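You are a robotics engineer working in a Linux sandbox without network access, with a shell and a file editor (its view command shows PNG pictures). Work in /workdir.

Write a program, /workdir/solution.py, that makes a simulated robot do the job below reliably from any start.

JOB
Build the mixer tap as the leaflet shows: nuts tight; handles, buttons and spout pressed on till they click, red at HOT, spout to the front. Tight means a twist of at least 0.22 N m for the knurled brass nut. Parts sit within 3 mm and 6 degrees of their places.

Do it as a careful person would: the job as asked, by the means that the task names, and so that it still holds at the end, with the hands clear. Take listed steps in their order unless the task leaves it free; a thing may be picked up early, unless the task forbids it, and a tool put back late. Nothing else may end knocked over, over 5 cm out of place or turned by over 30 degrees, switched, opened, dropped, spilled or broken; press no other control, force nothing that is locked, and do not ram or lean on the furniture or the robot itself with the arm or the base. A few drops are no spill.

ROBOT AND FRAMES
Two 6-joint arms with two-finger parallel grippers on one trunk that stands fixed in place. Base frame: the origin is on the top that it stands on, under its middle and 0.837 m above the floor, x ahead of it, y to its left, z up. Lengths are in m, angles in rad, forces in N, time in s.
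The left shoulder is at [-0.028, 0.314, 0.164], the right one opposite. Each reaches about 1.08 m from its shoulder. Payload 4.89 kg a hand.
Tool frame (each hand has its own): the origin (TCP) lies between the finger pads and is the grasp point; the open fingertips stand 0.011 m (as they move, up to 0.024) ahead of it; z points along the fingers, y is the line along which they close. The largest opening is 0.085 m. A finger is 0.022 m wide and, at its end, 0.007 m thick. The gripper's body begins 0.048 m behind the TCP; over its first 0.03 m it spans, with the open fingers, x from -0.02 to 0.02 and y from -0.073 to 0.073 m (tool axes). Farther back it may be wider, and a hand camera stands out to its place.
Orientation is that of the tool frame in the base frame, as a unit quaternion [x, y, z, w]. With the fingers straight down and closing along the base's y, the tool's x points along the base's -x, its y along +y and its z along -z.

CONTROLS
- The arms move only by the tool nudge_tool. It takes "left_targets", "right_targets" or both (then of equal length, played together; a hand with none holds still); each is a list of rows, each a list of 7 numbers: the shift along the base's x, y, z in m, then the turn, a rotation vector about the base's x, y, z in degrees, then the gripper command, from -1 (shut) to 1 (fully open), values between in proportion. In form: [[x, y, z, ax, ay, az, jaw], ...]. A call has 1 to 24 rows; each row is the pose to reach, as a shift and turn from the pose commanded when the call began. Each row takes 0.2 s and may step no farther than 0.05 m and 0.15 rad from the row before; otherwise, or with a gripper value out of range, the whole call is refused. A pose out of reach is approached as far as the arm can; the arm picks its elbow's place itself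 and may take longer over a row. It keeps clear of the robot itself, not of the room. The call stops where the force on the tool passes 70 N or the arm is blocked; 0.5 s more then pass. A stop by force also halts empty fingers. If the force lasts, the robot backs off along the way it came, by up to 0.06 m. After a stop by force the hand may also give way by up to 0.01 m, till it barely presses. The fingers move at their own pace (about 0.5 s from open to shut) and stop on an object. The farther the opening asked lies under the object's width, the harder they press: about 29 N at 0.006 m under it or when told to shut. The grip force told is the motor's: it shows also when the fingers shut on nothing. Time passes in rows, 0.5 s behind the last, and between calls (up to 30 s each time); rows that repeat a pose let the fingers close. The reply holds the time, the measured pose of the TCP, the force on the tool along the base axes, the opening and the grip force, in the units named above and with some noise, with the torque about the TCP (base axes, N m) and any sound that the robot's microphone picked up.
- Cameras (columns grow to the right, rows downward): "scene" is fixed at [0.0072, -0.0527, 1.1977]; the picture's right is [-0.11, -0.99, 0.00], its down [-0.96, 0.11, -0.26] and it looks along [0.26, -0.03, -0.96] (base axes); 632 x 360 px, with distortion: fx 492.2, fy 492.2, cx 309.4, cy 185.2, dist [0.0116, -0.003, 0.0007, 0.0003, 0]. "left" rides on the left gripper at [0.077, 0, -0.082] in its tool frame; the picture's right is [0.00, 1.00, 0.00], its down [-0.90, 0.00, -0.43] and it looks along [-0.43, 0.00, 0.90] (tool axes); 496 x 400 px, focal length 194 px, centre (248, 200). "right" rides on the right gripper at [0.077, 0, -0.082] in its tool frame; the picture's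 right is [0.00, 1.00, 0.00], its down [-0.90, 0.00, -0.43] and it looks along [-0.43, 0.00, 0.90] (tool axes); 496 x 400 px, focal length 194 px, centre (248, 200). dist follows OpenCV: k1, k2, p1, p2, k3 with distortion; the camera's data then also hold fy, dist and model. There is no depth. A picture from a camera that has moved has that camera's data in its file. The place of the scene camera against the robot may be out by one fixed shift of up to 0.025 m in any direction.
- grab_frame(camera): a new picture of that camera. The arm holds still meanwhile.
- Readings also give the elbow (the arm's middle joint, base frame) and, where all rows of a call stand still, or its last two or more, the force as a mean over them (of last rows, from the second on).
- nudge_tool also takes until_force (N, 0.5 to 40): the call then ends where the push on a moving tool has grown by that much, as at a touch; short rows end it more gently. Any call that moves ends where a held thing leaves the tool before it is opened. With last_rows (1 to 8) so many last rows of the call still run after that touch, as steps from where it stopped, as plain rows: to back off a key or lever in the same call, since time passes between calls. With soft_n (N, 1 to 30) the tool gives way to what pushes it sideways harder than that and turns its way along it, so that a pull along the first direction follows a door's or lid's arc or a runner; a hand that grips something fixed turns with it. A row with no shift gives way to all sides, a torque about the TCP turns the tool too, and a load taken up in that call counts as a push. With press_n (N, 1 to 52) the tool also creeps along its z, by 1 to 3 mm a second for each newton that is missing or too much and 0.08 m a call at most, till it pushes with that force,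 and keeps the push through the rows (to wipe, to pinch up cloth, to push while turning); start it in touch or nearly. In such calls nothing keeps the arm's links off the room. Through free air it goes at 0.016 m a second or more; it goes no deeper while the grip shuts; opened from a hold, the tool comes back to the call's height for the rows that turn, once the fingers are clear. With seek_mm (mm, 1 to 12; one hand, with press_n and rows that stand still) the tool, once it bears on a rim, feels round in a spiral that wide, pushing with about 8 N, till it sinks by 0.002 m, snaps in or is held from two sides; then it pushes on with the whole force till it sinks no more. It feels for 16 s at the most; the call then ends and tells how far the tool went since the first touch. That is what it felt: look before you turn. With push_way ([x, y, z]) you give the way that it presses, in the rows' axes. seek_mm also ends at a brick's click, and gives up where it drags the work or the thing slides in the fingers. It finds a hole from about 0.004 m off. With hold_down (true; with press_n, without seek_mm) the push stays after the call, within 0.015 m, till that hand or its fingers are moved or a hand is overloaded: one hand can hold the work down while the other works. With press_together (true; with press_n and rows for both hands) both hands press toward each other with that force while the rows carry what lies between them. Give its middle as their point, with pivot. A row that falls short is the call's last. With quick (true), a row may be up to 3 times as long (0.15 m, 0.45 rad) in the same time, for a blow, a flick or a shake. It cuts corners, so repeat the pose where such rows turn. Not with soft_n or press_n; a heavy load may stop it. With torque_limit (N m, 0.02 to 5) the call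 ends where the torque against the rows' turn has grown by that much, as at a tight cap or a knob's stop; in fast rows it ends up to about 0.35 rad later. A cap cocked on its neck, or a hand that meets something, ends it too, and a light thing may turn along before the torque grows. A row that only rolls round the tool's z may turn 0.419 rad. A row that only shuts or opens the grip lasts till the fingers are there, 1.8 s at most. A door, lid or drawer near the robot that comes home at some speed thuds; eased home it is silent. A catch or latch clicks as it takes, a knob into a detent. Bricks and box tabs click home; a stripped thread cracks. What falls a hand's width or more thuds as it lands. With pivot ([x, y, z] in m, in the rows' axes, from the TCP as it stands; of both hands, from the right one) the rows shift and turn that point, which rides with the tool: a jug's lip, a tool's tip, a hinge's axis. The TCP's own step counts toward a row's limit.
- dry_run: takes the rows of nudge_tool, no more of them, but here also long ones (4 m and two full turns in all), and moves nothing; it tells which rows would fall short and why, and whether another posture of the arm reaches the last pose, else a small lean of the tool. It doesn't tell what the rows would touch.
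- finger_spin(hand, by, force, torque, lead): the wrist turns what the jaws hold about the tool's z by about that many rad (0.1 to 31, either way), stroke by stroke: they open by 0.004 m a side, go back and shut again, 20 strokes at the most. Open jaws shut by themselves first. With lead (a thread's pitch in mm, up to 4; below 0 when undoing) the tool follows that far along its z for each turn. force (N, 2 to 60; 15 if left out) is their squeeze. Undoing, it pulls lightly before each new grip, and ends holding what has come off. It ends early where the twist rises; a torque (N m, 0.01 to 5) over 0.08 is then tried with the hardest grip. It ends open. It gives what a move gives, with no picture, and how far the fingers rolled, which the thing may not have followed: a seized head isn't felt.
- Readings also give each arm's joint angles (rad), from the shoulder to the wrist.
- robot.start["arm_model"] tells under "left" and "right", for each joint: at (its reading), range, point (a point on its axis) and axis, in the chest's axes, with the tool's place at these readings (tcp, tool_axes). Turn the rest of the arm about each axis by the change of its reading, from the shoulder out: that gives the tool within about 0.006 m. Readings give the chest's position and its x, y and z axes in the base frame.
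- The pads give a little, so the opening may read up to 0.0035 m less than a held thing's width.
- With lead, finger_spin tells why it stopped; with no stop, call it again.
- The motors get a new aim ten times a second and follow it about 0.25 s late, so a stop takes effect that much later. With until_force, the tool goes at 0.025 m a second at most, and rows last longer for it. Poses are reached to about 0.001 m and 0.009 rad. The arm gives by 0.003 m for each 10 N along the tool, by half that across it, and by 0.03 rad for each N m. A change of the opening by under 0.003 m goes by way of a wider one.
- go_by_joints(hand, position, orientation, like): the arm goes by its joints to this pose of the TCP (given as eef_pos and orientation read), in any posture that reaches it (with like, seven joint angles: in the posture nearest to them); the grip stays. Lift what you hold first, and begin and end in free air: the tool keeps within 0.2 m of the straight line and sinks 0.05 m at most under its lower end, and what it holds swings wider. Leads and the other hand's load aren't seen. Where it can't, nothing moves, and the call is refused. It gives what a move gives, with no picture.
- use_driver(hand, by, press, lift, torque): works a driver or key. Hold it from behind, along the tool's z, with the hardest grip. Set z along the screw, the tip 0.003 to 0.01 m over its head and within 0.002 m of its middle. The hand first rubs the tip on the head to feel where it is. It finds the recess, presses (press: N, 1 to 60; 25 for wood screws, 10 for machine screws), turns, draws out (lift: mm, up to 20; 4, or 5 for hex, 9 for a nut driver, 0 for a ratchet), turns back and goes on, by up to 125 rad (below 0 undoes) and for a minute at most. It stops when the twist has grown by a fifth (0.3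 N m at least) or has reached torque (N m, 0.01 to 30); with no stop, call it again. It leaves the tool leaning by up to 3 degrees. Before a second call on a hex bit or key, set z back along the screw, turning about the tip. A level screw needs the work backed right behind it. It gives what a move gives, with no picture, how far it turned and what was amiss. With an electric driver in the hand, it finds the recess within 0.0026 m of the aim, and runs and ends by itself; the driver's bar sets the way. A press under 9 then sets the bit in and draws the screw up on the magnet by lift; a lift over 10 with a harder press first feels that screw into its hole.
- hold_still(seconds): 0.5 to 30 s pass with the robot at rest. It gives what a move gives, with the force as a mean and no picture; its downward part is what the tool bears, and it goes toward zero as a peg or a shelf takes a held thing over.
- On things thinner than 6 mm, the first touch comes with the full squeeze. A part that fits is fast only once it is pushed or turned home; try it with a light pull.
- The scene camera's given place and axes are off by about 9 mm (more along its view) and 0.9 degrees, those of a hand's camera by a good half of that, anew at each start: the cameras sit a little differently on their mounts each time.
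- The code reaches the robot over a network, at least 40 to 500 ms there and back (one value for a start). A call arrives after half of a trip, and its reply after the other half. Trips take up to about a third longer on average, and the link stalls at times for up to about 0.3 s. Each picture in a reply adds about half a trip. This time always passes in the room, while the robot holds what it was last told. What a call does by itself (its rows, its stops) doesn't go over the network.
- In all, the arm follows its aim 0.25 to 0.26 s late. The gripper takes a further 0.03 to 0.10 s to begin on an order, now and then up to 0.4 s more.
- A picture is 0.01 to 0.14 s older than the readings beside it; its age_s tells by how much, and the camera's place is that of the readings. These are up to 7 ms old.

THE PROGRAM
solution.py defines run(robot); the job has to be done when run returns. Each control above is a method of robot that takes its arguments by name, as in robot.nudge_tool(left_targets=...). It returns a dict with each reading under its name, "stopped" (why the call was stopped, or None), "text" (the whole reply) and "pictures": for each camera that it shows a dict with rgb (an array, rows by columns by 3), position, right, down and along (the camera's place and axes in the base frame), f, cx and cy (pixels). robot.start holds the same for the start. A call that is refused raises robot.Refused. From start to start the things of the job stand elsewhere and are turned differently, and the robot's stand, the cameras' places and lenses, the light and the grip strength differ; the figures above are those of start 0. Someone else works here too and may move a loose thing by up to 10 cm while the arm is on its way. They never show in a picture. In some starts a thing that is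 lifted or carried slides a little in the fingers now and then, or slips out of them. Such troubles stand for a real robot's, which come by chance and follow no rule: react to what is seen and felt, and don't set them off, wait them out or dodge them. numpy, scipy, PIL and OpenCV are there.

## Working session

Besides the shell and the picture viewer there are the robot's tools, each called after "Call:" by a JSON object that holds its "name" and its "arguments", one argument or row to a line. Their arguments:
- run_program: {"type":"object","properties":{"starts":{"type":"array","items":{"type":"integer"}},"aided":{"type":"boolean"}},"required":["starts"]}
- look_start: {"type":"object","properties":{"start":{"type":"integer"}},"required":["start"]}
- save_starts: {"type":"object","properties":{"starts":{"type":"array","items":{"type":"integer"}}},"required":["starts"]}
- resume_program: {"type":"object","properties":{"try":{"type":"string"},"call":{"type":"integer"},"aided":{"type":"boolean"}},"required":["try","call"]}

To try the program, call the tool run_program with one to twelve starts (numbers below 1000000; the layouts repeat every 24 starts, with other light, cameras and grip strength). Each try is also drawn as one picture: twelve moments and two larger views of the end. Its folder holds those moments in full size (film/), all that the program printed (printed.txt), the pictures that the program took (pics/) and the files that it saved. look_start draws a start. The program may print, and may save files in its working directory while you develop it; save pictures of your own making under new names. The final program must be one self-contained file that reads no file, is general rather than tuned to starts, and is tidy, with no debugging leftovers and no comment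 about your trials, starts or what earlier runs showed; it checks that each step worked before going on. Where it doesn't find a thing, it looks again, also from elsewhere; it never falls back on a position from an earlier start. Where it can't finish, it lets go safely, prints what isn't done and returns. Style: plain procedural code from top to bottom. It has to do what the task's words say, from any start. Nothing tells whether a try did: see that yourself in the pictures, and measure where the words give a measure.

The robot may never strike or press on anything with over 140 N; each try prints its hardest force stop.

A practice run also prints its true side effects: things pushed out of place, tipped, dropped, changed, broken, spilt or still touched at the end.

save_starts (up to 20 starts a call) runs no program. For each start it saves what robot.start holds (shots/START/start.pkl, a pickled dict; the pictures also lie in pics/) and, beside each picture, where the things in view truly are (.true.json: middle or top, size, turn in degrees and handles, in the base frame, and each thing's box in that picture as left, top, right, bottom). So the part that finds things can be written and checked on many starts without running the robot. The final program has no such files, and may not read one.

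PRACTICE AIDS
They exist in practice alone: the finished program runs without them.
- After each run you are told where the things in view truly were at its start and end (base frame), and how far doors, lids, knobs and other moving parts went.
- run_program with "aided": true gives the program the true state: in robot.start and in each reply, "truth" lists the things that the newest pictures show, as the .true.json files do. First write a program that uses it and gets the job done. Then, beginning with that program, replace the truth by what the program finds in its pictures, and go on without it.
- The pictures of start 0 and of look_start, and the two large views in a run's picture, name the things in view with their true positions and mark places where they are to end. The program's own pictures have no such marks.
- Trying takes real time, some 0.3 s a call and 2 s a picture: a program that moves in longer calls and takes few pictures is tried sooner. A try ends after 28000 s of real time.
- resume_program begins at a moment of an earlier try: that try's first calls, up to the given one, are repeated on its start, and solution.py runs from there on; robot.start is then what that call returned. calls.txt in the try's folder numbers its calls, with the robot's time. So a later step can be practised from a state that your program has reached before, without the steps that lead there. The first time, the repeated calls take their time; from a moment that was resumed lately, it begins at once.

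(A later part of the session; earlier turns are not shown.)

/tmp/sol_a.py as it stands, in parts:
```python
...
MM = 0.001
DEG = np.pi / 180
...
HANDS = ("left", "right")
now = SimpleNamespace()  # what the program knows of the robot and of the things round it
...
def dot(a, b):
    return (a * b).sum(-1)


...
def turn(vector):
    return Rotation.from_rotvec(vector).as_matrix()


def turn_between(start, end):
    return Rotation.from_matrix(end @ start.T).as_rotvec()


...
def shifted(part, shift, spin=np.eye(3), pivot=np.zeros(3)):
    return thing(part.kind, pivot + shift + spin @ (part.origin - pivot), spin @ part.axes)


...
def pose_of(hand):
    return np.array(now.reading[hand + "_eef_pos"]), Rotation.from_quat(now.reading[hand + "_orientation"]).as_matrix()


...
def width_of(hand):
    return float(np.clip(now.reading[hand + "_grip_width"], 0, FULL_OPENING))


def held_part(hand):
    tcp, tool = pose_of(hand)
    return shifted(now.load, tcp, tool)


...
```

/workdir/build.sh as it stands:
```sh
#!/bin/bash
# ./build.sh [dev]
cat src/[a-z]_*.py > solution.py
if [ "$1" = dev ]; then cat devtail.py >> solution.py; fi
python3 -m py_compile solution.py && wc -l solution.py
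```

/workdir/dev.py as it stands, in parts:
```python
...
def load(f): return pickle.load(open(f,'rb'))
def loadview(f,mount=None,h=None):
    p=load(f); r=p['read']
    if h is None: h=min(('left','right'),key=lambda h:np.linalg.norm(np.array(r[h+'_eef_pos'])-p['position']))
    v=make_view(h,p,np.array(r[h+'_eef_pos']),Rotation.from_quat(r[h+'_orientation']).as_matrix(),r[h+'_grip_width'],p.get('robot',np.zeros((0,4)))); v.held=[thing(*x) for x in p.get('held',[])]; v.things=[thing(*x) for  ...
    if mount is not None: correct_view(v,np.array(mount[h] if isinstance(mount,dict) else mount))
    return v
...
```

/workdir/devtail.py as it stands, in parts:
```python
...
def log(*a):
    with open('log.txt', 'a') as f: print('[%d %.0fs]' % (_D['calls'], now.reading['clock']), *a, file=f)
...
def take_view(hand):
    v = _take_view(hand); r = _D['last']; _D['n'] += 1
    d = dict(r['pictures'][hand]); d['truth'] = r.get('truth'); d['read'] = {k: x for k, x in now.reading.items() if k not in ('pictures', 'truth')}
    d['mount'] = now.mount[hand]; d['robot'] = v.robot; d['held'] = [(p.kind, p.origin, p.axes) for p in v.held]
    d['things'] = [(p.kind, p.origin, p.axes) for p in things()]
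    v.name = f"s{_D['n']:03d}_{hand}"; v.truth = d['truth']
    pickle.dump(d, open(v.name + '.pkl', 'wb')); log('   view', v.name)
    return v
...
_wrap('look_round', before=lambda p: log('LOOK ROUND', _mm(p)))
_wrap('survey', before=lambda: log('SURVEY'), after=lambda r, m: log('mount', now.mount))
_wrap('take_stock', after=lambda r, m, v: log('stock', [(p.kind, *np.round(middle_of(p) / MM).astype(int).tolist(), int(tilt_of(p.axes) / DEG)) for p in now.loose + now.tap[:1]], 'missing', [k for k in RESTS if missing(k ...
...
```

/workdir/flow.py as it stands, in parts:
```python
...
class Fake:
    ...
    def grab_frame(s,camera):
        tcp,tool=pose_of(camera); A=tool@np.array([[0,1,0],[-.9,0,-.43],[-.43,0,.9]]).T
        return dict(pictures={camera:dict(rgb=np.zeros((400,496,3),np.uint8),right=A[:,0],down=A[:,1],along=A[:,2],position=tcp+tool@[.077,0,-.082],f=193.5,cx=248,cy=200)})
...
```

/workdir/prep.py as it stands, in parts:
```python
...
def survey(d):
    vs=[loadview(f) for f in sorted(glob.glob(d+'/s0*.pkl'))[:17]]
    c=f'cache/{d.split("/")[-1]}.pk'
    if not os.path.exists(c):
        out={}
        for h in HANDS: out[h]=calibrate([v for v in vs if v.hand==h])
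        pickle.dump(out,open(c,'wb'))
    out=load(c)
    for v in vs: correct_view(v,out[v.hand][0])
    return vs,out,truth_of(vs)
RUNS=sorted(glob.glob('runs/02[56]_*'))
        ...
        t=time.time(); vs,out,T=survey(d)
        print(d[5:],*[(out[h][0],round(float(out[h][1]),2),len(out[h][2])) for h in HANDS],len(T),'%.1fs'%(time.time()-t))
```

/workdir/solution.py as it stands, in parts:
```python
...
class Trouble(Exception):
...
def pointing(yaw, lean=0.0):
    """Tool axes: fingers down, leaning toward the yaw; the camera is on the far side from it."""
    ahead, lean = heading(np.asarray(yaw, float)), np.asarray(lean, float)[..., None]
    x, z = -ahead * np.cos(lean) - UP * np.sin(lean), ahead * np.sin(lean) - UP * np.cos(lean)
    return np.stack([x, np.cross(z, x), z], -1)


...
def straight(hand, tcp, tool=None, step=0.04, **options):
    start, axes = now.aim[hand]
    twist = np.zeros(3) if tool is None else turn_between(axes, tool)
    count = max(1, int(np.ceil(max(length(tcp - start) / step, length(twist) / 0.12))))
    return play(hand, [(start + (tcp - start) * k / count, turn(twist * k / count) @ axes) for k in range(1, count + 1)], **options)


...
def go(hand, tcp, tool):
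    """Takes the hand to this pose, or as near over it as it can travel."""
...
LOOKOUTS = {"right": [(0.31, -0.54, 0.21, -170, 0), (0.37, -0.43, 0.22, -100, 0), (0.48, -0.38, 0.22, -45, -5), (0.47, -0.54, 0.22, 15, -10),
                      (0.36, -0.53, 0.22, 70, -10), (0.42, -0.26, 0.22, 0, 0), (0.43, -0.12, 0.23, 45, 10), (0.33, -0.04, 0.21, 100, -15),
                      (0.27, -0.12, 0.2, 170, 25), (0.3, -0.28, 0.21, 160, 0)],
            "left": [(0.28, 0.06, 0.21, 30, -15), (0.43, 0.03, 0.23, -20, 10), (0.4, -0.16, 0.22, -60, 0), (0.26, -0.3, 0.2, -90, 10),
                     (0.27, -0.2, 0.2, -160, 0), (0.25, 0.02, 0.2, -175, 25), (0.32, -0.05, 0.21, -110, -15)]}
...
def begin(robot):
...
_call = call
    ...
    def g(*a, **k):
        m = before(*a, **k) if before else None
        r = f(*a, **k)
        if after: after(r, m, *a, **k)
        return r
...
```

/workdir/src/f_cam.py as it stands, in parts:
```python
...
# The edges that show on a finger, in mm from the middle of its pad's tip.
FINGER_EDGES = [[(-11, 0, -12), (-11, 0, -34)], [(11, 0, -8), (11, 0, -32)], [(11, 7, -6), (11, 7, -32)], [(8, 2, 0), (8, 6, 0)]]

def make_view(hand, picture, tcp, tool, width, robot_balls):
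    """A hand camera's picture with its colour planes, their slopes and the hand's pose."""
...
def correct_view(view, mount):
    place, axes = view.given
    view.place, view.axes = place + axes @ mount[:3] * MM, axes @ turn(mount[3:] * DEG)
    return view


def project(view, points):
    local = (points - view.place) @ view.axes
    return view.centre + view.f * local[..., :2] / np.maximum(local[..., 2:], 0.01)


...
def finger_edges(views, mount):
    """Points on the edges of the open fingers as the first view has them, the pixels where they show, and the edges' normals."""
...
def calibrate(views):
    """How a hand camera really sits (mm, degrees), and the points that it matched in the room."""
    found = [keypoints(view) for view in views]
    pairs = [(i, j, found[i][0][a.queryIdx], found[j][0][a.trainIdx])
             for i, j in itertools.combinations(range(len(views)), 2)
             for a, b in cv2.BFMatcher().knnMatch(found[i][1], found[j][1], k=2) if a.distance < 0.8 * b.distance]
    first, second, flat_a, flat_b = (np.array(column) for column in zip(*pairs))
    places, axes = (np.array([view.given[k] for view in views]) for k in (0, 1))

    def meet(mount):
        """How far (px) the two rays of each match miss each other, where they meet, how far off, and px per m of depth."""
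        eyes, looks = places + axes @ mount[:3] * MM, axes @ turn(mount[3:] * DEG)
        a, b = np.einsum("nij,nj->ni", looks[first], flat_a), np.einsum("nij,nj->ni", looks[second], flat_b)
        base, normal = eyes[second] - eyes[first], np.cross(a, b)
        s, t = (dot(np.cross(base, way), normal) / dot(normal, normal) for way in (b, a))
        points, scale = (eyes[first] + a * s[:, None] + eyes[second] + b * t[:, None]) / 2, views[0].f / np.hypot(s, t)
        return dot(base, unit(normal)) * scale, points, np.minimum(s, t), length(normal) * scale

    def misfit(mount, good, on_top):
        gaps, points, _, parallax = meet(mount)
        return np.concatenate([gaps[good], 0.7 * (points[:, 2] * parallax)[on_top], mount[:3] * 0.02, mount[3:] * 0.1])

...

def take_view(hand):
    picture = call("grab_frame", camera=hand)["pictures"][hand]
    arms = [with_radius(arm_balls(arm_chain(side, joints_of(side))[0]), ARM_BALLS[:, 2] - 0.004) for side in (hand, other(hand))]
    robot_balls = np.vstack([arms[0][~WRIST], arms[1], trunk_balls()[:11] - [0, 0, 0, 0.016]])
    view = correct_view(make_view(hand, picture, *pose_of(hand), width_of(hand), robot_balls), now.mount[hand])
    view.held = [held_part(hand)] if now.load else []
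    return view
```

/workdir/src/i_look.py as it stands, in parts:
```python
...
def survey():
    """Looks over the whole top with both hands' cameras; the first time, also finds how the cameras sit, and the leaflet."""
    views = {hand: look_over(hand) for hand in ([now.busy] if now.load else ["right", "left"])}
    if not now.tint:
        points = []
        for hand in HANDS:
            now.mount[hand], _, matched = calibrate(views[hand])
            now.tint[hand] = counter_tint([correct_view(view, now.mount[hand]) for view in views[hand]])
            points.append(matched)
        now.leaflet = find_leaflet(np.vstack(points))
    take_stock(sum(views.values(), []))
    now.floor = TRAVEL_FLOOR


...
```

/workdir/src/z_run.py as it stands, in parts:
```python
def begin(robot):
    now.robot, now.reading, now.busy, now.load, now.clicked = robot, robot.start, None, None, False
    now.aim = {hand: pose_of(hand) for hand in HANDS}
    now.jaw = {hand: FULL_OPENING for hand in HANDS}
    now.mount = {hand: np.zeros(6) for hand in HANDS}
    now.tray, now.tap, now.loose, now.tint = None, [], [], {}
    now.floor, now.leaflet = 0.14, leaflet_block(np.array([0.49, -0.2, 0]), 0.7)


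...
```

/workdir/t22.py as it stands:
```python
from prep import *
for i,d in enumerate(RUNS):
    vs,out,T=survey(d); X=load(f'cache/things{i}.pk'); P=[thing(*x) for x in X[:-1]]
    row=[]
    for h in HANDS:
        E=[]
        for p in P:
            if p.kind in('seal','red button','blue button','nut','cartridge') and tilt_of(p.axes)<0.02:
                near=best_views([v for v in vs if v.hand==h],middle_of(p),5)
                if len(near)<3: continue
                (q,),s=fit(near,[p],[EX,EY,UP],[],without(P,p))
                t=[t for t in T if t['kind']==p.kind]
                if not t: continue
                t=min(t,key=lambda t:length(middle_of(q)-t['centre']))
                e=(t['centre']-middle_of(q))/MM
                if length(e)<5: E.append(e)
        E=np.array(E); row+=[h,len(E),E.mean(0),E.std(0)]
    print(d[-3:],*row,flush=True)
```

```bash
cd /workdir && python3 - <<'EOF'
import re
def sub(f,a,b,n=1):
    s=open(f).read(); assert s.count(a)>=1,(f,a); open(f,'w').write(s.replace(a,b) if n==0 else s.replace(a,b,n))
f='src/f_cam.py'
sub(f,'FINGER_EDGES = [[(-11, 0, -12), (-11, 0, -34)], [(11, 0, -8), (11, 0, -32)], [(11, 7, -6), (11, 7, -32)], [(8, 2, 0), (8, 6, 0)]]',
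 'FINGER_EDGES = [[(-11, 0.1, -12), (-11, 0.1, -34)], [(11, 1.55, -8), (11, 1.55, -32)], [(8, 0.8, 0.35), (8, 5, 0.35)]]')
sub(f,'''    place, axes = view.given
    view.place, view.axes = place + axes @ mount[:3] * MM, axes @ turn(mount[3:] * DEG)
    return view
''','''    """Puts the camera where it really sits, and the hand where it is by the camera's given place."""
    place, axes = view.given
    view.place, view.axes = place + axes @ mount.error[:3] * MM, axes @ turn(mount.error[3:] * DEG)
    view.tcp, view.tool = place + axes @ mount.tcp, axes @ mount.tool
    return view
''')
s=open(f).read()
a=s.index('    def misfit(mount, good, on_top):'); b=s.index('def take_view')
s=s[:a]+'''    def misfit(error, good, on_top):
        gaps, points, _, parallax = meet(error)
        mount.error = error
        return np.concatenate([gaps[good], 0.7 * (points[:, 2] * parallax)[on_top], error[:3] * 0.02, error[3:] * 0.1,
                               2 * dot(project(correct_view(views[0], mount), on_fingers) - shown, normals)])

    mount = SimpleNamespace(error=np.zeros(6), tcp=np.mean([(view.tcp - view.given[0]) @ view.given[1] for view in views], 0),
                            tool=Rotation.from_matrix([view.given[1].T @ view.tool for view in views]).mean().as_matrix())
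    on_fingers, shown, normals = np.zeros((0, 3)), np.zeros((0, 2)), np.zeros((0, 2))
    for gate, soft in ((15, 4), (4, 1), (1.5, 0.3), (1.5, 0.5), (1, 0.3)):
        gaps, points, depth, parallax = meet(mount.error)
        good = (abs(gaps) < gate) & (depth > 0.07) & (depth < 0.7) & (points[:, 2] > -0.03)
        on_top = good & (points[:, 0] < 0.13) & (abs(points[:, 2]) < 0.004) & (gate < 2)
        mount.error = least_squares(misfit, mount.error, loss="cauchy", f_scale=soft, args=(good, on_top)).x
        if gate < 2:
            on_fingers, shown, normals = finger_edges(views, mount)
    gaps, points, depth, parallax = meet(mount.error)
    return mount, points[good & (abs(gaps) < 0.5) & (parallax > 120)]


'''+s[b:]
s=s.replace('''    def meet(mount):''','''    def meet(error):''').replace('eyes, looks = places + axes @ mount[:3] * MM, axes @ turn(mount[3:] * DEG)','eyes, looks = places + axes @ error[:3] * MM, axes @ turn(error[3:] * DEG)')
s=s.replace('''    view = correct_view(make_view(hand, picture, *pose_of(hand), width_of(hand), robot_balls), now.mount[hand])
    view.held = [held_part(hand)] if now.load else []
''','''    view = make_view(hand, picture, *pose_of(hand), width_of(hand), robot_balls)
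    if hand in now.mount:
        correct_view(view, now.mount[hand])
    view.held = [shifted(now.load, view.tcp, view.tool)] if now.load else []
''')
s=s.replace('"""How a hand camera really sits (mm, degrees), and the points that it matched in the room."""','"""How a hand camera really sits (its error in mm and degrees), by the room and the open fingers; and the points matched."""')
open(f,'w').write(s)
sub('src/i_look.py','now.mount[hand], _, matched','now.mount[hand], matched')
sub('src/z_run.py','now.mount = {hand: np.zeros(6) for hand in HANDS}','now.mount = {}')
sub('devtail.py',"d['mount'] = now.mount[hand]","d['mount'] = now.mount.get(hand)")
sub('devtail.py',"log('mount', now.mount)","log('mount', [m.error for m in now.mount.values()])")
sub('dev.py',"correct_view(v,np.array(mount[h] if isinstance(mount,dict) else mount))","correct_view(v,mount[h] if isinstance(mount,dict) else mount)")
sub('dev.py',"    if mount is not None:","    if mount is None and isinstance(p.get('mount'),SimpleNamespace): mount=p['mount']\n    if mount is not None:")
sub('prep.py',"""c=f'cache/{d.split("/")[-1]}.pk'""","""c=f'cache/c2_{d.split("/")[-1]}.pk'""")
sub('prep.py',"(out[h][0],round(float(out[h][1]),2),len(out[h][2]))","(out[h][0].error-load('cache/'+d[5:]+'.pk')[h][0],len(out[h][1]))")
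EOF
python3 prep.py; python3 t22.py
```

```text
025_start240 (array([-0.3 , -0.34, -0.14, -0.06,  0.03,  0.02]), 1088) (array([ 0.19, -0.58, -0.19, -0.1 , -0.01, -0.02]), 389) 21 5.7s
025_start247 (array([ 0.12,  0.41,  0.13,  0.07, -0.01, -0.  ]), 1230) (array([ 0.02,  0.34, -0.34,  0.02,  0.01, -0.02]), 462) 17 5.5s
026_start241 (array([ 0.23,  0.13,  0.06,  0.03, -0.02, -0.02]), 750) (array([ 0.03,  0.74,  0.09,  0.11, -0.01,  0.01]), 324) 18 5.3s
026_start242 (array([-0.4 ,  0.18, -0.14,  0.02,  0.04,  0.03]), 997) (array([-0.2 ,  0.34,  0.05,  0.05,  0.02,  0.01]), 323) 16 4.9s
026_start245 (array([-0.48,  0.62, -0.05,  0.09,  0.05,  0.06]), 966) (array([-0.27,  0.01, -0.14, -0.02,  0.03,  0.01]), 429) 16 5.6s
026_start246 (array([-0.38,  0.06, -0.02,  0.01,  0.04,  0.03]), 726) (array([-0.13,  0.27, -0.02,  0.03,  0.01,  0.01]), 420) 18 5.7s
026_start248 (array([ 0.31,  0.23,  0.15,  0.05, -0.03, -0.02]), 1033) (array([ 0.01, -0.36,  0.19, -0.03, -0.  ,  0.  ]), 354) 16 5.7s
026_start250 (array([ 0.49, -0.49,  0.26, -0.06, -0.05, -0.05]), 894) (array([ 0.11,  0.36,  0.45,  0.09, -0.02, -0.  ]), 280) 19 5.9s
026_start252 (array([-0.71,  0.36, -0.14,  0.05,  0.07,  0.06]), 840) (array([-0.21, -0.05, -0.1 , -0.02,  0.02,  0.02]), 416) 18 5.7s
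026_start253 (array([-0.51, -0.09, -0.14, -0.03,  0.05,  0.05]), 1049) (array([-0.19,  0.43, -0.04,  0.06,  0.02,  0.01]), 504) 22 6.9s
026_start255 (array([-0.71, -0.07, -0.31, -0.03,  0.08,  0.06]), 1069) (array([-0.24,  0.08, -0.34, -0.02,  0.02,  0.02]), 318) 18 6.1s
026_start256 (array([-0.42,  0.12, -0.08,  0.01,  0.04,  0.04]), 942) (array([-0.14,  0.27, -0.23,  0.02,  0.01,  0.01]), 515) 17 6.7s
026_start260 (array([-0.34,  0.28,  0.06,  0.04,  0.03,  0.02]), 763) (array([-0.13,  0.09, -0.41, -0.02,  0.02,  0.01]), 288) 19 6.1s
026_start262 (array([-0.04, -0.41, -0.07, -0.07,  0.  ,  0.  ]), 1107) (array([-0.25,  0.1 ,  0.26,  0.03,  0.02,  0.02]), 378) 18 5.7s
240 left 7 [-0.87 -0.56 -1.34] [0.3  1.21 1.96] right 9 [ 0.07  0.4  -0.17] [0.26 0.34 0.65]
247 left 5 [ 0.06 -0.33  0.45] [0.59 0.7  1.25] right 8 [-0.15 -0.16  0.52] [0.35 0.21 1.48]
241 left 8 [ 0.64 -0.79  0.22] [0.51 0.61 1.12] right 9 [ 0.13 -0.55  0.1 ] [0.42 0.18 1.01]
242 left 5 [-0.36  0.25 -0.9 ] [0.86 1.86 1.97] right 9 [ 0.51  0.15 -0.57] [0.28 0.32 0.41]
245 left 7 [-1.24 -0.67 -1.1 ] [0.25 0.89 0.89] right 8 [-0.97  0.3  -0.31] [0.14 0.22 0.53]
246 left 8 [-0.79  0.43 -0.45] [0.45 0.95 1.17] right 9 [-0.23 -0.04  0.24] [0.31 0.39 1.14]
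248 left 8 [ 0.27 -0.38  0.42] [0.65 0.54 0.96] right 7 [-0.06 -0.71 -0.18] [0.31 0.18 0.4 ]
250 left 7 [ 0.14  0.42 -0.93] [0.56 1.07 1.69] right 9 [ 0.36 -0.21 -0.01] [0.5  0.32 1.03]
252 left 6 [-1.09 -0.3  -0.64] [0.51 0.75 2.31] right 8 [-0.43  0.3  -0.04] [0.3  0.35 1.3 ]
253 left 8 [-0.79 -0.21 -0.49] [0.41 0.89 1.1 ] right 8 [-0.15  0.46 -0.64] [0.32 0.32 0.19]
255 left 5 [-1.01 -0.82 -1.22] [0.41 1.16 1.94] right 8 [ 0.03  0.43 -0.86] [0.2  0.09 0.7 ]
256 left 9 [-0.74  0.06 -1.15] [0.46 0.56 1.12] right 9 [-0.   0.3 -0.1] [0.25 0.22 0.95]
260 left 7 [-1.31  0.66 -0.49] [0.49 0.66 0.99] right 8 [-0.45  0.41 -0.65] [0.29 0.26 0.47]
262 left 6 [-0.82  0.78 -0.79] [0.37 1.1  1.82] right 8 [-0.48  0.63  0.69] [0.53 0.27 1.44]
```

```bash
cd /workdir && cat > t27.py <<'EOF'
from dev import *
np.set_printoptions(precision=2)
for n in range(0,12):
    s=load(f'shots/{n}/start.pkl'); out=[]
    for h in HANDS:
        p=s['pictures'][h]; R=Rotation.from_quat(s[h+'_orientation']).as_matrix(); A=np.column_stack([p[k] for k in('right','down','along')])
        out+=[(np.array(p['position'])-s[h+'_eef_pos'])@R/MM, Rotation.from_matrix(R.T@A).as_euler('xyz',True), p['f']]
    print(n,*out)
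for d in sorted(glob.glob('runs/02[6]_*'))[:12]:
  vs=[loadview(f) for f in sorted(glob.glob(d+'/s0*.pkl'))]
  print(d[-3:],*[(np.mean(x,0),np.std(x,0)) for h in HANDS for x in [[(v.given[0]-v.tcp)@v.tool/MM for v in vs if v.hand==h]]])
EOF
python3 t27.py
```

```text
0 [ 77.6   0.2 -82.3] [-25.49  -0.01  90.  ] 193.5 [ 76.9   0.3 -82.2] [-25.49  -0.01  89.98] 193.5
1 [ 76.3   0.2 -81.6] [-25.52  -0.02  90.06] 193.5 [ 77.3  -0.6 -81.9] [-25.51   0.02  90.06] 193.5
2 [ 75.8  -0.5 -80.4] [-25.49   0.04  89.99] 193.5 [ 77.3  -0.2 -81.8] [-25.47   0.03  89.98] 193.5
3 [ 77.8   0.1 -81.9] [-25.49   0.06  89.95] 193.5 [ 77.    0.2 -82. ] [-25.48   0.02  89.95] 193.5
4 [ 76.3   0.5 -82.3] [-25.48   0.03  90.03] 193.5 [ 76.6  -0.4 -82. ] [-25.49   0.01  89.99] 193.5
5 [ 76.6   0.8 -82. ] [-25.43  -0.03  90.01] 193.5 [ 76.26   0.16 -82.05] [-25.43  -0.06  90.03] 193.5
6 [ 76.9  -0.8 -82. ] [-25.61  -0.06  89.99] 193.5 [ 77.4  -0.3 -82.2] [-25.57  -0.03  89.98] 193.5
7 [ 77.5   0.8 -82. ] [-25.4    0.02  89.99] 193.5 [ 76.8   0.4 -81.8] [-25.42   0.04  89.99] 193.5
8 [ 77.1  -0.5 -82.5] [-25.42   0.02  90.04] 193.5 [ 77.3    0.04 -82.2 ] [-25.42   0.05  90.  ] 193.5
9 [ 77.4   0.7 -82. ] [-25.49   0.04  90.03] 193.5 [ 76.76   0.44 -81.55] [-25.51   0.03  89.98] 193.5
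10 [ 76.3  -0.5 -82.4] [-25.5   -0.1   89.94] 193.5 [ 77.5  -0.3 -81.9] [-25.5   -0.08  89.95] 193.5
11 [ 76.8  -0.7 -82.2] [-25.46  -0.02  90.06] 193.5 [ 77.   -0.1 -82.2] [-25.43   0.03  90.05] 193.5
241 (array([ 77.1 ,  -0.01, -81.74]), array([0.41, 0.64, 0.28])) (array([ 76.91,  -0.15, -81.92]), array([0.16, 0.3 , 0.2 ]))
242 (array([ 76.76,   0.3 , -82.15]), array([0.42, 0.55, 0.25])) (array([ 76.93,   0.04, -82.1 ]), array([0.59, 0.36, 0.32]))
245 (array([ 77.17,   0.42, -81.9 ]), array([0.42, 0.51, 0.25])) (array([ 76.9 ,  -0.06, -81.9 ]), array([0.37, 0.56, 0.28]))
246 (array([ 76.74,   0.38, -82.09]), array([0.23, 0.7 , 0.24])) (array([ 77.32,  -0.18, -82.01]), array([0.53, 0.5 , 0.31]))
248 (array([ 76.95,  -0.11, -81.89]), array([0.57, 0.58, 0.17])) (array([ 76.74,  -0.12, -81.93]), array([0.34, 0.61, 0.16]))
250 (array([ 76.78,  -0.26, -82.01]), array([0.53, 0.44, 0.17])) (array([ 76.89,   0.02, -81.78]), array([0.27, 0.21, 0.17]))
252 (array([ 76.75,   0.35, -82.06]), array([0.47, 0.48, 0.13])) (array([ 76.94,  -0.17, -82.05]), array([0.42, 0.39, 0.12]))
253 (array([ 76.9 ,   0.47, -82.32]), array([0.67, 0.53, 0.33])) (array([ 77.07,  -0.15, -82.06]), array([0.42, 0.42, 0.13]))
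255 (array([ 76.64,   0.4 , -82.41]), array([0.8 , 0.32, 0.26])) (array([ 76.46,  -0.11, -80.9 ]), array([0.49, 0.44, 0.27]))
256 (array([ 74.77,   0.31, -77.98]), array([0.43, 0.39, 0.15])) (array([ 76.93,  -0.01, -82.01]), array([0.42, 0.37, 0.18]))
260 (array([ 76.79,   0.24, -82.12]), array([0.44, 0.94, 0.13])) (array([ 77.04,  -0.15, -81.96]), array([0.45, 0.5 , 0.14]))
262 (array([ 76.6,   0.2, -81.9]), array([0.23, 0.39, 0.19])) (array([ 76.93,   0.09, -81.99]), array([0.32, 0.35, 0.39]))
```

```bash
cd /workdir && cat > t29.py <<'EOF'
from prep import *
np.set_printoptions(precision=2)
PITCH=25.5*DEG
C=np.array([[0,1,0],[-np.cos(PITCH),0,-np.sin(PITCH)],[-np.sin(PITCH),0,np.cos(PITCH)]]).T
for d in RUNS:
    vs=[loadview(f) for f in sorted(glob.glob(d+'/s0*.pkl'))[:17]]
    def res(x,w=1):
        out=[]
        for v in vs:
            R=turn(x[3:6]*DEG); pl=R@v.given[0]+x[:3]*MM; ax=R@v.given[1]
            out.append(np.r_[(v.tcp+v.tool@([.077,0,-.082]+C[:,2]*MM*x[6+(v.hand=='right')])-pl)/MM, turn_between(ax,v.tool@C)/DEG*w])
        return np.array(out)
    r=least_squares(lambda x:res(x,4).ravel(),np.zeros(8)); x=r.x; p=np.array([.33,-.38,.02])
    print(d[-3:],'t',x[:3],'rot',x[3:6],x[6:],'before',np.sqrt((res(np.r_[np.zeros(6),x[6:]])**2).mean(0)),'after',res(x).std(0),'at tray',(turn(x[3:6]*DEG)@p-p)/MM+x[:3])
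EOF
python3 t29.py
```

```text
240 t [-0.18  0.36 -0.32] rot [-0.01 -0.02  0.01] [0.27 0.21] before [0.48 0.54 0.28 0.09 0.05 0.09] after [0.39 0.32 0.23 0.09 0.04 0.09] at tray [-0.14  0.4  -0.16]
247 t [-0.13 -0.48  0.23] rot [-0.02 -0.    0.01] [-0.01 -0.12] before [0.35 0.52 0.41 0.09 0.08 0.07] after [0.34 0.4  0.27 0.08 0.08 0.06] at tray [-0.07 -0.42  0.37]
241 t [ 0.25 -0.64 -0.41] rot [-0.03 -0.05  0.02] [ 0.34 -0.02] before [0.26 0.52 0.26 0.09 0.08 0.08] after [0.28 0.38 0.23 0.09 0.06 0.07] at tray [ 0.37 -0.51  0.1 ]
242 t [ 0.44  0.36 -0.51] rot [ 0.02 -0.04  0.02] [0.14 0.26] before [0.47 0.54 0.44 0.1  0.08 0.09] after [0.35 0.4  0.28 0.1  0.07 0.09] at tray [ 0.53  0.44 -0.4 ]
245 t [-0.7  -0.1   0.33] rot [-0.01  0.06 -0.01] [0.04 0.11] before [0.56 0.47 0.26 0.13 0.09 0.07] after [0.33 0.47 0.26 0.13 0.07 0.07] at tray [-0.74 -0.15  0.08]
246 t [-0.19 -0.17  0.06] rot [-0.03  0.03  0.06] [ 0.01 -0.2 ] before [0.55 0.62 0.29 0.13 0.08 0.1 ] after [0.42 0.5  0.3  0.12 0.08 0.09] at tray [0.25 0.21 0.12]
248 t [ 0.15 -0.57 -0.38] rot [-0.03  0.02 -0.  ] [0.59 0.44] before [0.47 0.61 0.42 0.12 0.07 0.11] after [0.41 0.42 0.16 0.12 0.07 0.1 ] at tray [ 0.14 -0.57 -0.3 ]
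250 t [ 0.61  0.36 -0.35] rot [ 0.03 -0.03 -0.02] [0.23 0.52] before [0.45 0.31 0.31 0.07 0.05 0.04] after [0.24 0.29 0.14 0.06 0.04 0.04] at tray [ 0.45  0.21 -0.36]
252 t [-0.22  0.16 -0.61] rot [-0.01 -0.04  0.03] [0.3  0.25] before [0.49 0.46 0.33 0.06 0.07 0.05] after [0.31 0.25 0.1  0.06 0.05 0.05] at tray [-0.02  0.34 -0.32]
253 t [-0.31  0.01 -0.4 ] rot [-0.02 -0.04  0.03] [-0.17 -0.07] before [0.66 0.46 0.21 0.1  0.08 0.07] after [0.48 0.32 0.21 0.09 0.06 0.07] at tray [-0.12  0.2  -0.01]
255 t [-0.63  0.03 -0.32] rot [-0.01  0.03  0.06] [0.12 1.65] before [0.6  0.55 0.54 0.1  0.07 0.09] after [0.45 0.34 0.3  0.1  0.06 0.09] at tray [-0.23  0.37 -0.42]
256 t [-0.47  0.2  -0.11] rot [-0.    0.04  0.03] [4.82 0.37] before [0.43 0.44 0.38 0.07 0.07 0.05] after [0.33 0.26 0.14 0.07 0.06 0.05] at tray [-0.29  0.34 -0.34]
260 t [-0.28  0.59  0.15] rot [-0.03  0.08 -0.03] [0.08 0.21] before [0.44 0.75 0.24 0.13 0.09 0.13] after [0.5  0.47 0.13 0.12 0.05 0.09] at tray [-0.43  0.46 -0.1 ]
262 t [-0.26  0.09  0.07] rot [0.04 0.04 0.05] [0.38 0.41] before [0.36 0.38 0.45 0.13 0.07 0.1 ] after [0.27 0.32 0.36 0.11 0.06 0.09] at tray [ 0.09  0.36 -0.4 ]
```

```bash
cd /workdir && cat > x2.py <<'EOF'

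def run(robot):
    begin(robot); out=[]
    def rec(tag,h):
        r0=dict(now.reading); g=now.robot.grab_frame(camera=h); p=g['pictures'][h]; r1=_call('hold_still',seconds=0.5)
        f=lambda r:(np.array(r[h+'_eef_pos']),np.array(r[h+'_orientation']),np.array(r['chest position']),np.array(r['chest axes']),r['clock'],np.array(r[h+'_joint angles']))
        out.append((tag,h,now.aim[h],f(r0),f(r1),{k:v for k,v in p.items() if k!='rgb'},list(g)))
        pickle.dump(out,open('rec.pk','wb'))
    h='right'
    for *tcp,yaw,lean in LOOKOUTS[h][1:6]:
        go(h,np.array(tcp),pointing(yaw*DEG,lean*DEG)); rec('big',h); rec('same',h)
        _call('hold_still',seconds=10); rec('wait',h)
        for d in ([0.02,0,0],[0,0,-0.02],[0,0.003,0]):
            straight(h,now.aim[h][0]+d,step=0.01); rec('small',h)
EOF
./build.sh dev && cat x2.py >> solution.py
```

```text
1597 solution.py
```

Call:
{"name": "run_program", "arguments": {
  "starts": [2]
}}

```text
start 2: the program ran to its end; ended at 143 s after 86 calls; force stops 0; side effects: none; picture: runs/031_start2/film.png
truly, at the start (base frame, m): mixer body middle [0.421, -0.139, 0.028], turned 76.0 degrees; orange seal middle [0.232, -0.343, 0.022], turned -87.0 degrees; orange seal middle [0.235, -0.403, 0.022], turned -87.0 degrees; orange seal middle [0.238, -0.463, 0.022], turned -87.0 degrees; valve cartridge middle [0.215, -0.261, 0.026], turned -130.0 degrees; bell cover middle [0.299, -0.342, 0.027], turned -16.0 degrees; valve cartridge middle [0.514, -0.586, 0.026], turned -26.0 degrees; bell cover middle [0.366, -0.415, 0.027], turned -87.0 degrees; riser pipe middle [0.432, -0.427, 0.061], turned -87.0 degrees; coil spring middle [0.282, -0.573, 0.04], turned 15.0 degrees; black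 collar middle [0.513, -0.339, 0.005], turned 45.0 degrees; knurled brass nut middle [0.505, -0.394, 0.007], turned -96.0 degrees; knurled brass nut middle [0.205, -0.636, 0.007], turned -154.0 degrees; knurled brass nut middle [0.304, -0.463, 0.017], turned -87.0 degrees; cross handle middle [0.37, -0.491, 0.025], turned -87.0 degrees; red button middle [0.242, -0.522, 0.024], turned -87.0 degrees
truly, at the end (base frame, m): mixer body middle [0.421, -0.139, 0.028], turned 76.0 degrees; orange seal middle [0.232, -0.343, 0.022], turned -87.0 degrees; orange seal middle [0.235, -0.403, 0.022], turned -87.0 degrees; valve cartridge middle [0.215, -0.261, 0.026], turned -130.0 degrees; bell cover middle [0.299, -0.342, 0.027], turned -16.0 degrees; valve cartridge middle [0.514, -0.586, 0.026], turned -26.0 degrees; bell cover middle [0.366, -0.415, 0.027], turned -87.0 degrees; riser pipe middle [0.432, -0.427, 0.061], turned -87.0 degrees; coil spring middle [0.282, -0.573, 0.04], turned 15.0 degrees; black collar middle [0.513, -0.339, 0.005], turned 45.0 degrees; knurled brass nut middle [0.505, -0.394, 0.007], turned -96.0 degrees; knurled brass nut middle [0.205, -0.636, 0.007], turned -154.0 degrees; knurled brass nut middle [0.304, -0.463, 0.017], turned -87.0 degrees; cross handle middle [0.37, -0.491, 0.025], turned -87.0 degrees; red button middle [0.242, -0.522, 0.024], turned -87.0 degrees; cross handle middle [0.375, -0.57, 0.025], turned -87.0 degrees
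```

```bash
cd /workdir && cat > t30.py <<'EOF'
from dev import *
np.set_printoptions(precision=2,floatmode='fixed',sign=' ')
PITCH=25.5*DEG
C=np.array([[0,1,0],[-np.cos(PITCH),0,-np.sin(PITCH)],[-np.sin(PITCH),0,np.cos(PITCH)]]).T
O=load('runs/031_start2/rec.pk'); print(O[0][-1]); Q=lambda q:Rotation.from_quat(q).as_matrix()
for tag,h,aim,r0,r1,p,_ in O:
    A=Rotation.from_matrix(np.column_stack([p[k] for k in('right','down','along')])).as_matrix(); tool=A@C.T; tcp=p['position']-tool@[.077,0,-.082]
    print('%-5s'%tag,'r0-aim',(r0[0]-aim[0])/MM,turn_between(aim[1],Q(r0[1]))/DEG,'r1-r0',(r1[0]-r0[0])/MM,turn_between(Q(r0[1]),Q(r1[1]))/DEG,'cam-r1',(tcp-r1[0])/MM,turn_between(Q(r1[1]),tool)/DEG)
EOF
python3 t30.py
```

```text
['stopped', 'text', 'taken', 'pictures']
big   r0-aim [ 0.10  0.40 -1.10] [-0.15  0.18 -0.14] r1-r0 [ 0.30 -0.50  0.10] [ 0.16 -0.01  0.16] cam-r1 [-0.47 -0.43 -0.15] [-0.01  0.06 -0.01]
same  r0-aim [ 0.40 -0.10 -1.00] [ 0.01  0.16  0.02] r1-r0 [ 0.00  0.00  0.00] [ 0.00  0.00  0.00] cam-r1 [-0.39 -0.59 -0.10] [ 0.03  0.07  0.06]
wait  r0-aim [ 0.40 -0.10 -1.00] [ 0.01  0.16  0.02] r1-r0 [ 0.00  0.00  0.00] [ 0.00  0.00  0.00] cam-r1 [-0.38 -0.59 -0.10] [ 0.03  0.07  0.07]
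small r0-aim [ 0.70  0.00 -0.40] [-0.06  0.25  0.02] r1-r0 [-0.20  0.10  0.10] [ 0.07 -0.09 -0.00] cam-r1 [-0.63 -0.26 -0.23] [ 0.05  0.10  0.06]
small r0-aim [-0.00  0.20 -0.80] [ 0.03  0.32  0.02] r1-r0 [ 0.00  0.00 -0.10] [-0.01 -0.16 -0.00] cam-r1 [-0.30 -0.09 -0.10] [ 0.03  0.08  0.07]
small r0-aim [ 0.30  0.10 -0.90] [-0.06  0.25  0.02] r1-r0 [ 0.00  0.00  0.00] [ 0.07 -0.09 -0.00] cam-r1 [-0.12 -0.27  0.09] [ 0.04  0.09  0.06]
big   r0-aim [ 0.40  0.80  0.20] [-0.24 -0.06 -0.07] r1-r0 [-0.20 -0.30 -0.10] [ 0.10 -0.04 -0.26] cam-r1 [-0.21  0.01  0.07] [ 0.05 -0.00  0.15]
same  r0-aim [ 0.20  0.50  0.10] [-0.14 -0.10 -0.33] r1-r0 [ 0.00  0.00  0.00] [ 0.00  0.00  0.00] cam-r1 [-0.34 -0.11 -0.03] [ 0.06 -0.01  0.09]
wait  r0-aim [ 0.20  0.50  0.10] [-0.14 -0.10 -0.33] r1-r0 [ 0.00  0.00  0.00] [ 0.00  0.00  0.00] cam-r1 [-0.34 -0.11 -0.03] [ 0.06 -0.02  0.09]
small r0-aim [-0.00  0.40 -0.50] [-0.14 -0.10 -0.22] r1-r0 [-0.10 -0.10  0.10] [-0.00  0.00 -0.11] cam-r1 [-0.35 -0.10 -0.04] [ 0.06 -0.00  0.11]
small r0-aim [ 0.10  0.20 -0.20] [-0.14 -0.10 -0.33] r1-r0 [ 0.00  0.00 -0.30] [ 0.00  0.00  0.00] cam-r1 [-0.20 -0.11 -0.21] [ 0.05 -0.03  0.11]
small r0-aim [ 0.20  0.50 -0.70] [-0.14 -0.10 -0.33] r1-r0 [ 0.00  0.00  0.00] [ 0.00  0.00  0.00] cam-r1 [-0.23 -0.39 -0.03] [ 0.07 -0.02  0.10]
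big   r0-aim [-0.40  0.00 -0.40] [ 0.03 -0.05 -0.24] r1-r0 [ 0.20  0.00 -0.10] [ 0.00  0.00  0.00] cam-r1 [-0.48 -0.28  0.03] [ 0.08 -0.07  0.13]
same  r0-aim [-0.20  0.00 -0.50] [ 0.03 -0.05 -0.24] r1-r0 [ 0.00  0.00  0.00] [ 0.00  0.00  0.00] cam-r1 [-0.48 -0.23  0.02] [ 0.07 -0.07  0.11]
wait  r0-aim [-0.20  0.00 -0.50] [ 0.03 -0.05 -0.24] r1-r0 [ 0.00  0.00  0.00] [ 0.00  0.00  0.00] cam-r1 [-0.48 -0.23  0.02] [ 0.07 -0.07  0.11]
small r0-aim [ 0.30  0.40 -0.40] [ 0.04 -0.05 -0.12] r1-r0 [-0.10 -0.10  0.00] [-0.01 -0.00 -0.11] cam-r1 [-0.43 -0.14 -0.11] [ 0.07 -0.04  0.11]
small r0-aim [ 0.30  0.40 -0.30] [ 0.03 -0.05 -0.24] r1-r0 [ 0.00  0.00  0.20] [ 0.00  0.00  0.00] cam-r1 [-0.51 -0.53  0.01] [ 0.08 -0.05  0.10]
small r0-aim [-0.00  0.10 -0.10] [ 0.03 -0.05 -0.24] r1-r0 [ 0.00 -0.10 -0.10] [ 0.00  0.00  0.00] cam-r1 [-0.49  0.16  0.11] [ 0.06 -0.06  0.12]
big   r0-aim [ 0.10 -0.20 -0.40] [ 0.06  0.13  0.05] r1-r0 [ 0.00 -0.10  0.00] [-0.05  0.25 -0.11] cam-r1 [-0.58 -0.38  0.14] [ 0.06 -0.07  0.11]
same  r0-aim [ 0.10 -0.30 -0.40] [ 0.01  0.37 -0.07] r1-r0 [ 0.00  0.00  0.00] [ 0.00  0.00  0.00] cam-r1 [-0.44 -0.38  0.05] [ 0.08 -0.06  0.06]
wait  r0-aim [ 0.10 -0.30 -0.40] [ 0.01  0.37 -0.07] r1-r0 [ 0.00  0.00  0.00] [ 0.00  0.00  0.00] cam-r1 [-0.44 -0.38  0.05] [ 0.08 -0.06  0.06]
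small r0-aim [ 0.30  0.40 -0.40] [ 0.01  0.37 -0.07] r1-r0 [-0.10  0.00  0.00] [ 0.00  0.00  0.00] cam-r1 [-0.27 -0.48  0.04] [ 0.07 -0.05  0.07]
small r0-aim [ 0.10  0.30  0.10] [ 0.01  0.37 -0.07] r1-r0 [-0.10  0.10  0.10] [ 0.00  0.00  0.00] cam-r1 [-0.25 -0.46  0.06] [ 0.09 -0.07  0.07]
small r0-aim [ 0.20  0.10  0.10] [ 0.01  0.37 -0.07] r1-r0 [ 0.00 -0.10  0.00] [ 0.00  0.00  0.00] cam-r1 [-0.22 -0.22  0.13] [ 0.05 -0.07  0.05]
big   r0-aim [ 0.30  0.40 -0.10] [-0.00  0.00 -0.11] r1-r0 [ 0.10 -0.40 -0.10] [ 0.00  0.11  0.11] cam-r1 [-0.13 -0.03  0.19] [ 0.09  0.05 -0.04]
same  r0-aim [ 0.40 -0.00 -0.20] [-0.00  0.11  0.00] r1-r0 [ 0.00  0.00  0.00] [ 0.00  0.00  0.00] cam-r1 [-0.13 -0.27  0.19] [ 0.09  0.05  0.00]
wait  r0-aim [ 0.40 -0.00 -0.20] [-0.00  0.11  0.00] r1-r0 [ 0.00  0.00  0.00] [ 0.00  0.00  0.00] cam-r1 [-0.13 -0.27  0.19] [ 0.09  0.05  0.00]
small r0-aim [ 0.10  0.20 -0.30] [-0.00  0.23 -0.11] r1-r0 [-0.20  0.00  0.00] [-0.00 -0.11 -0.00] cam-r1 [-0.25 -0.28  0.07] [ 0.08  0.06  0.12]
small r0-aim [ 0.70 -0.80  0.20] [-0.00  0.11 -0.11] r1-r0 [-0.20  0.00  0.00] [ 0.00  0.00  0.00] cam-r1 [-0.12 -0.01 -0.01] [ 0.09  0.04  0.09]
small r0-aim [ 0.50 -0.20 -0.30] [-0.00  0.11 -0.11] r1-r0 [ 0.00  0.00  0.00] [ 0.00  0.00  0.00] cam-r1 [-0.35 -0.41 -0.04] [ 0.08  0.06  0.10]
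```

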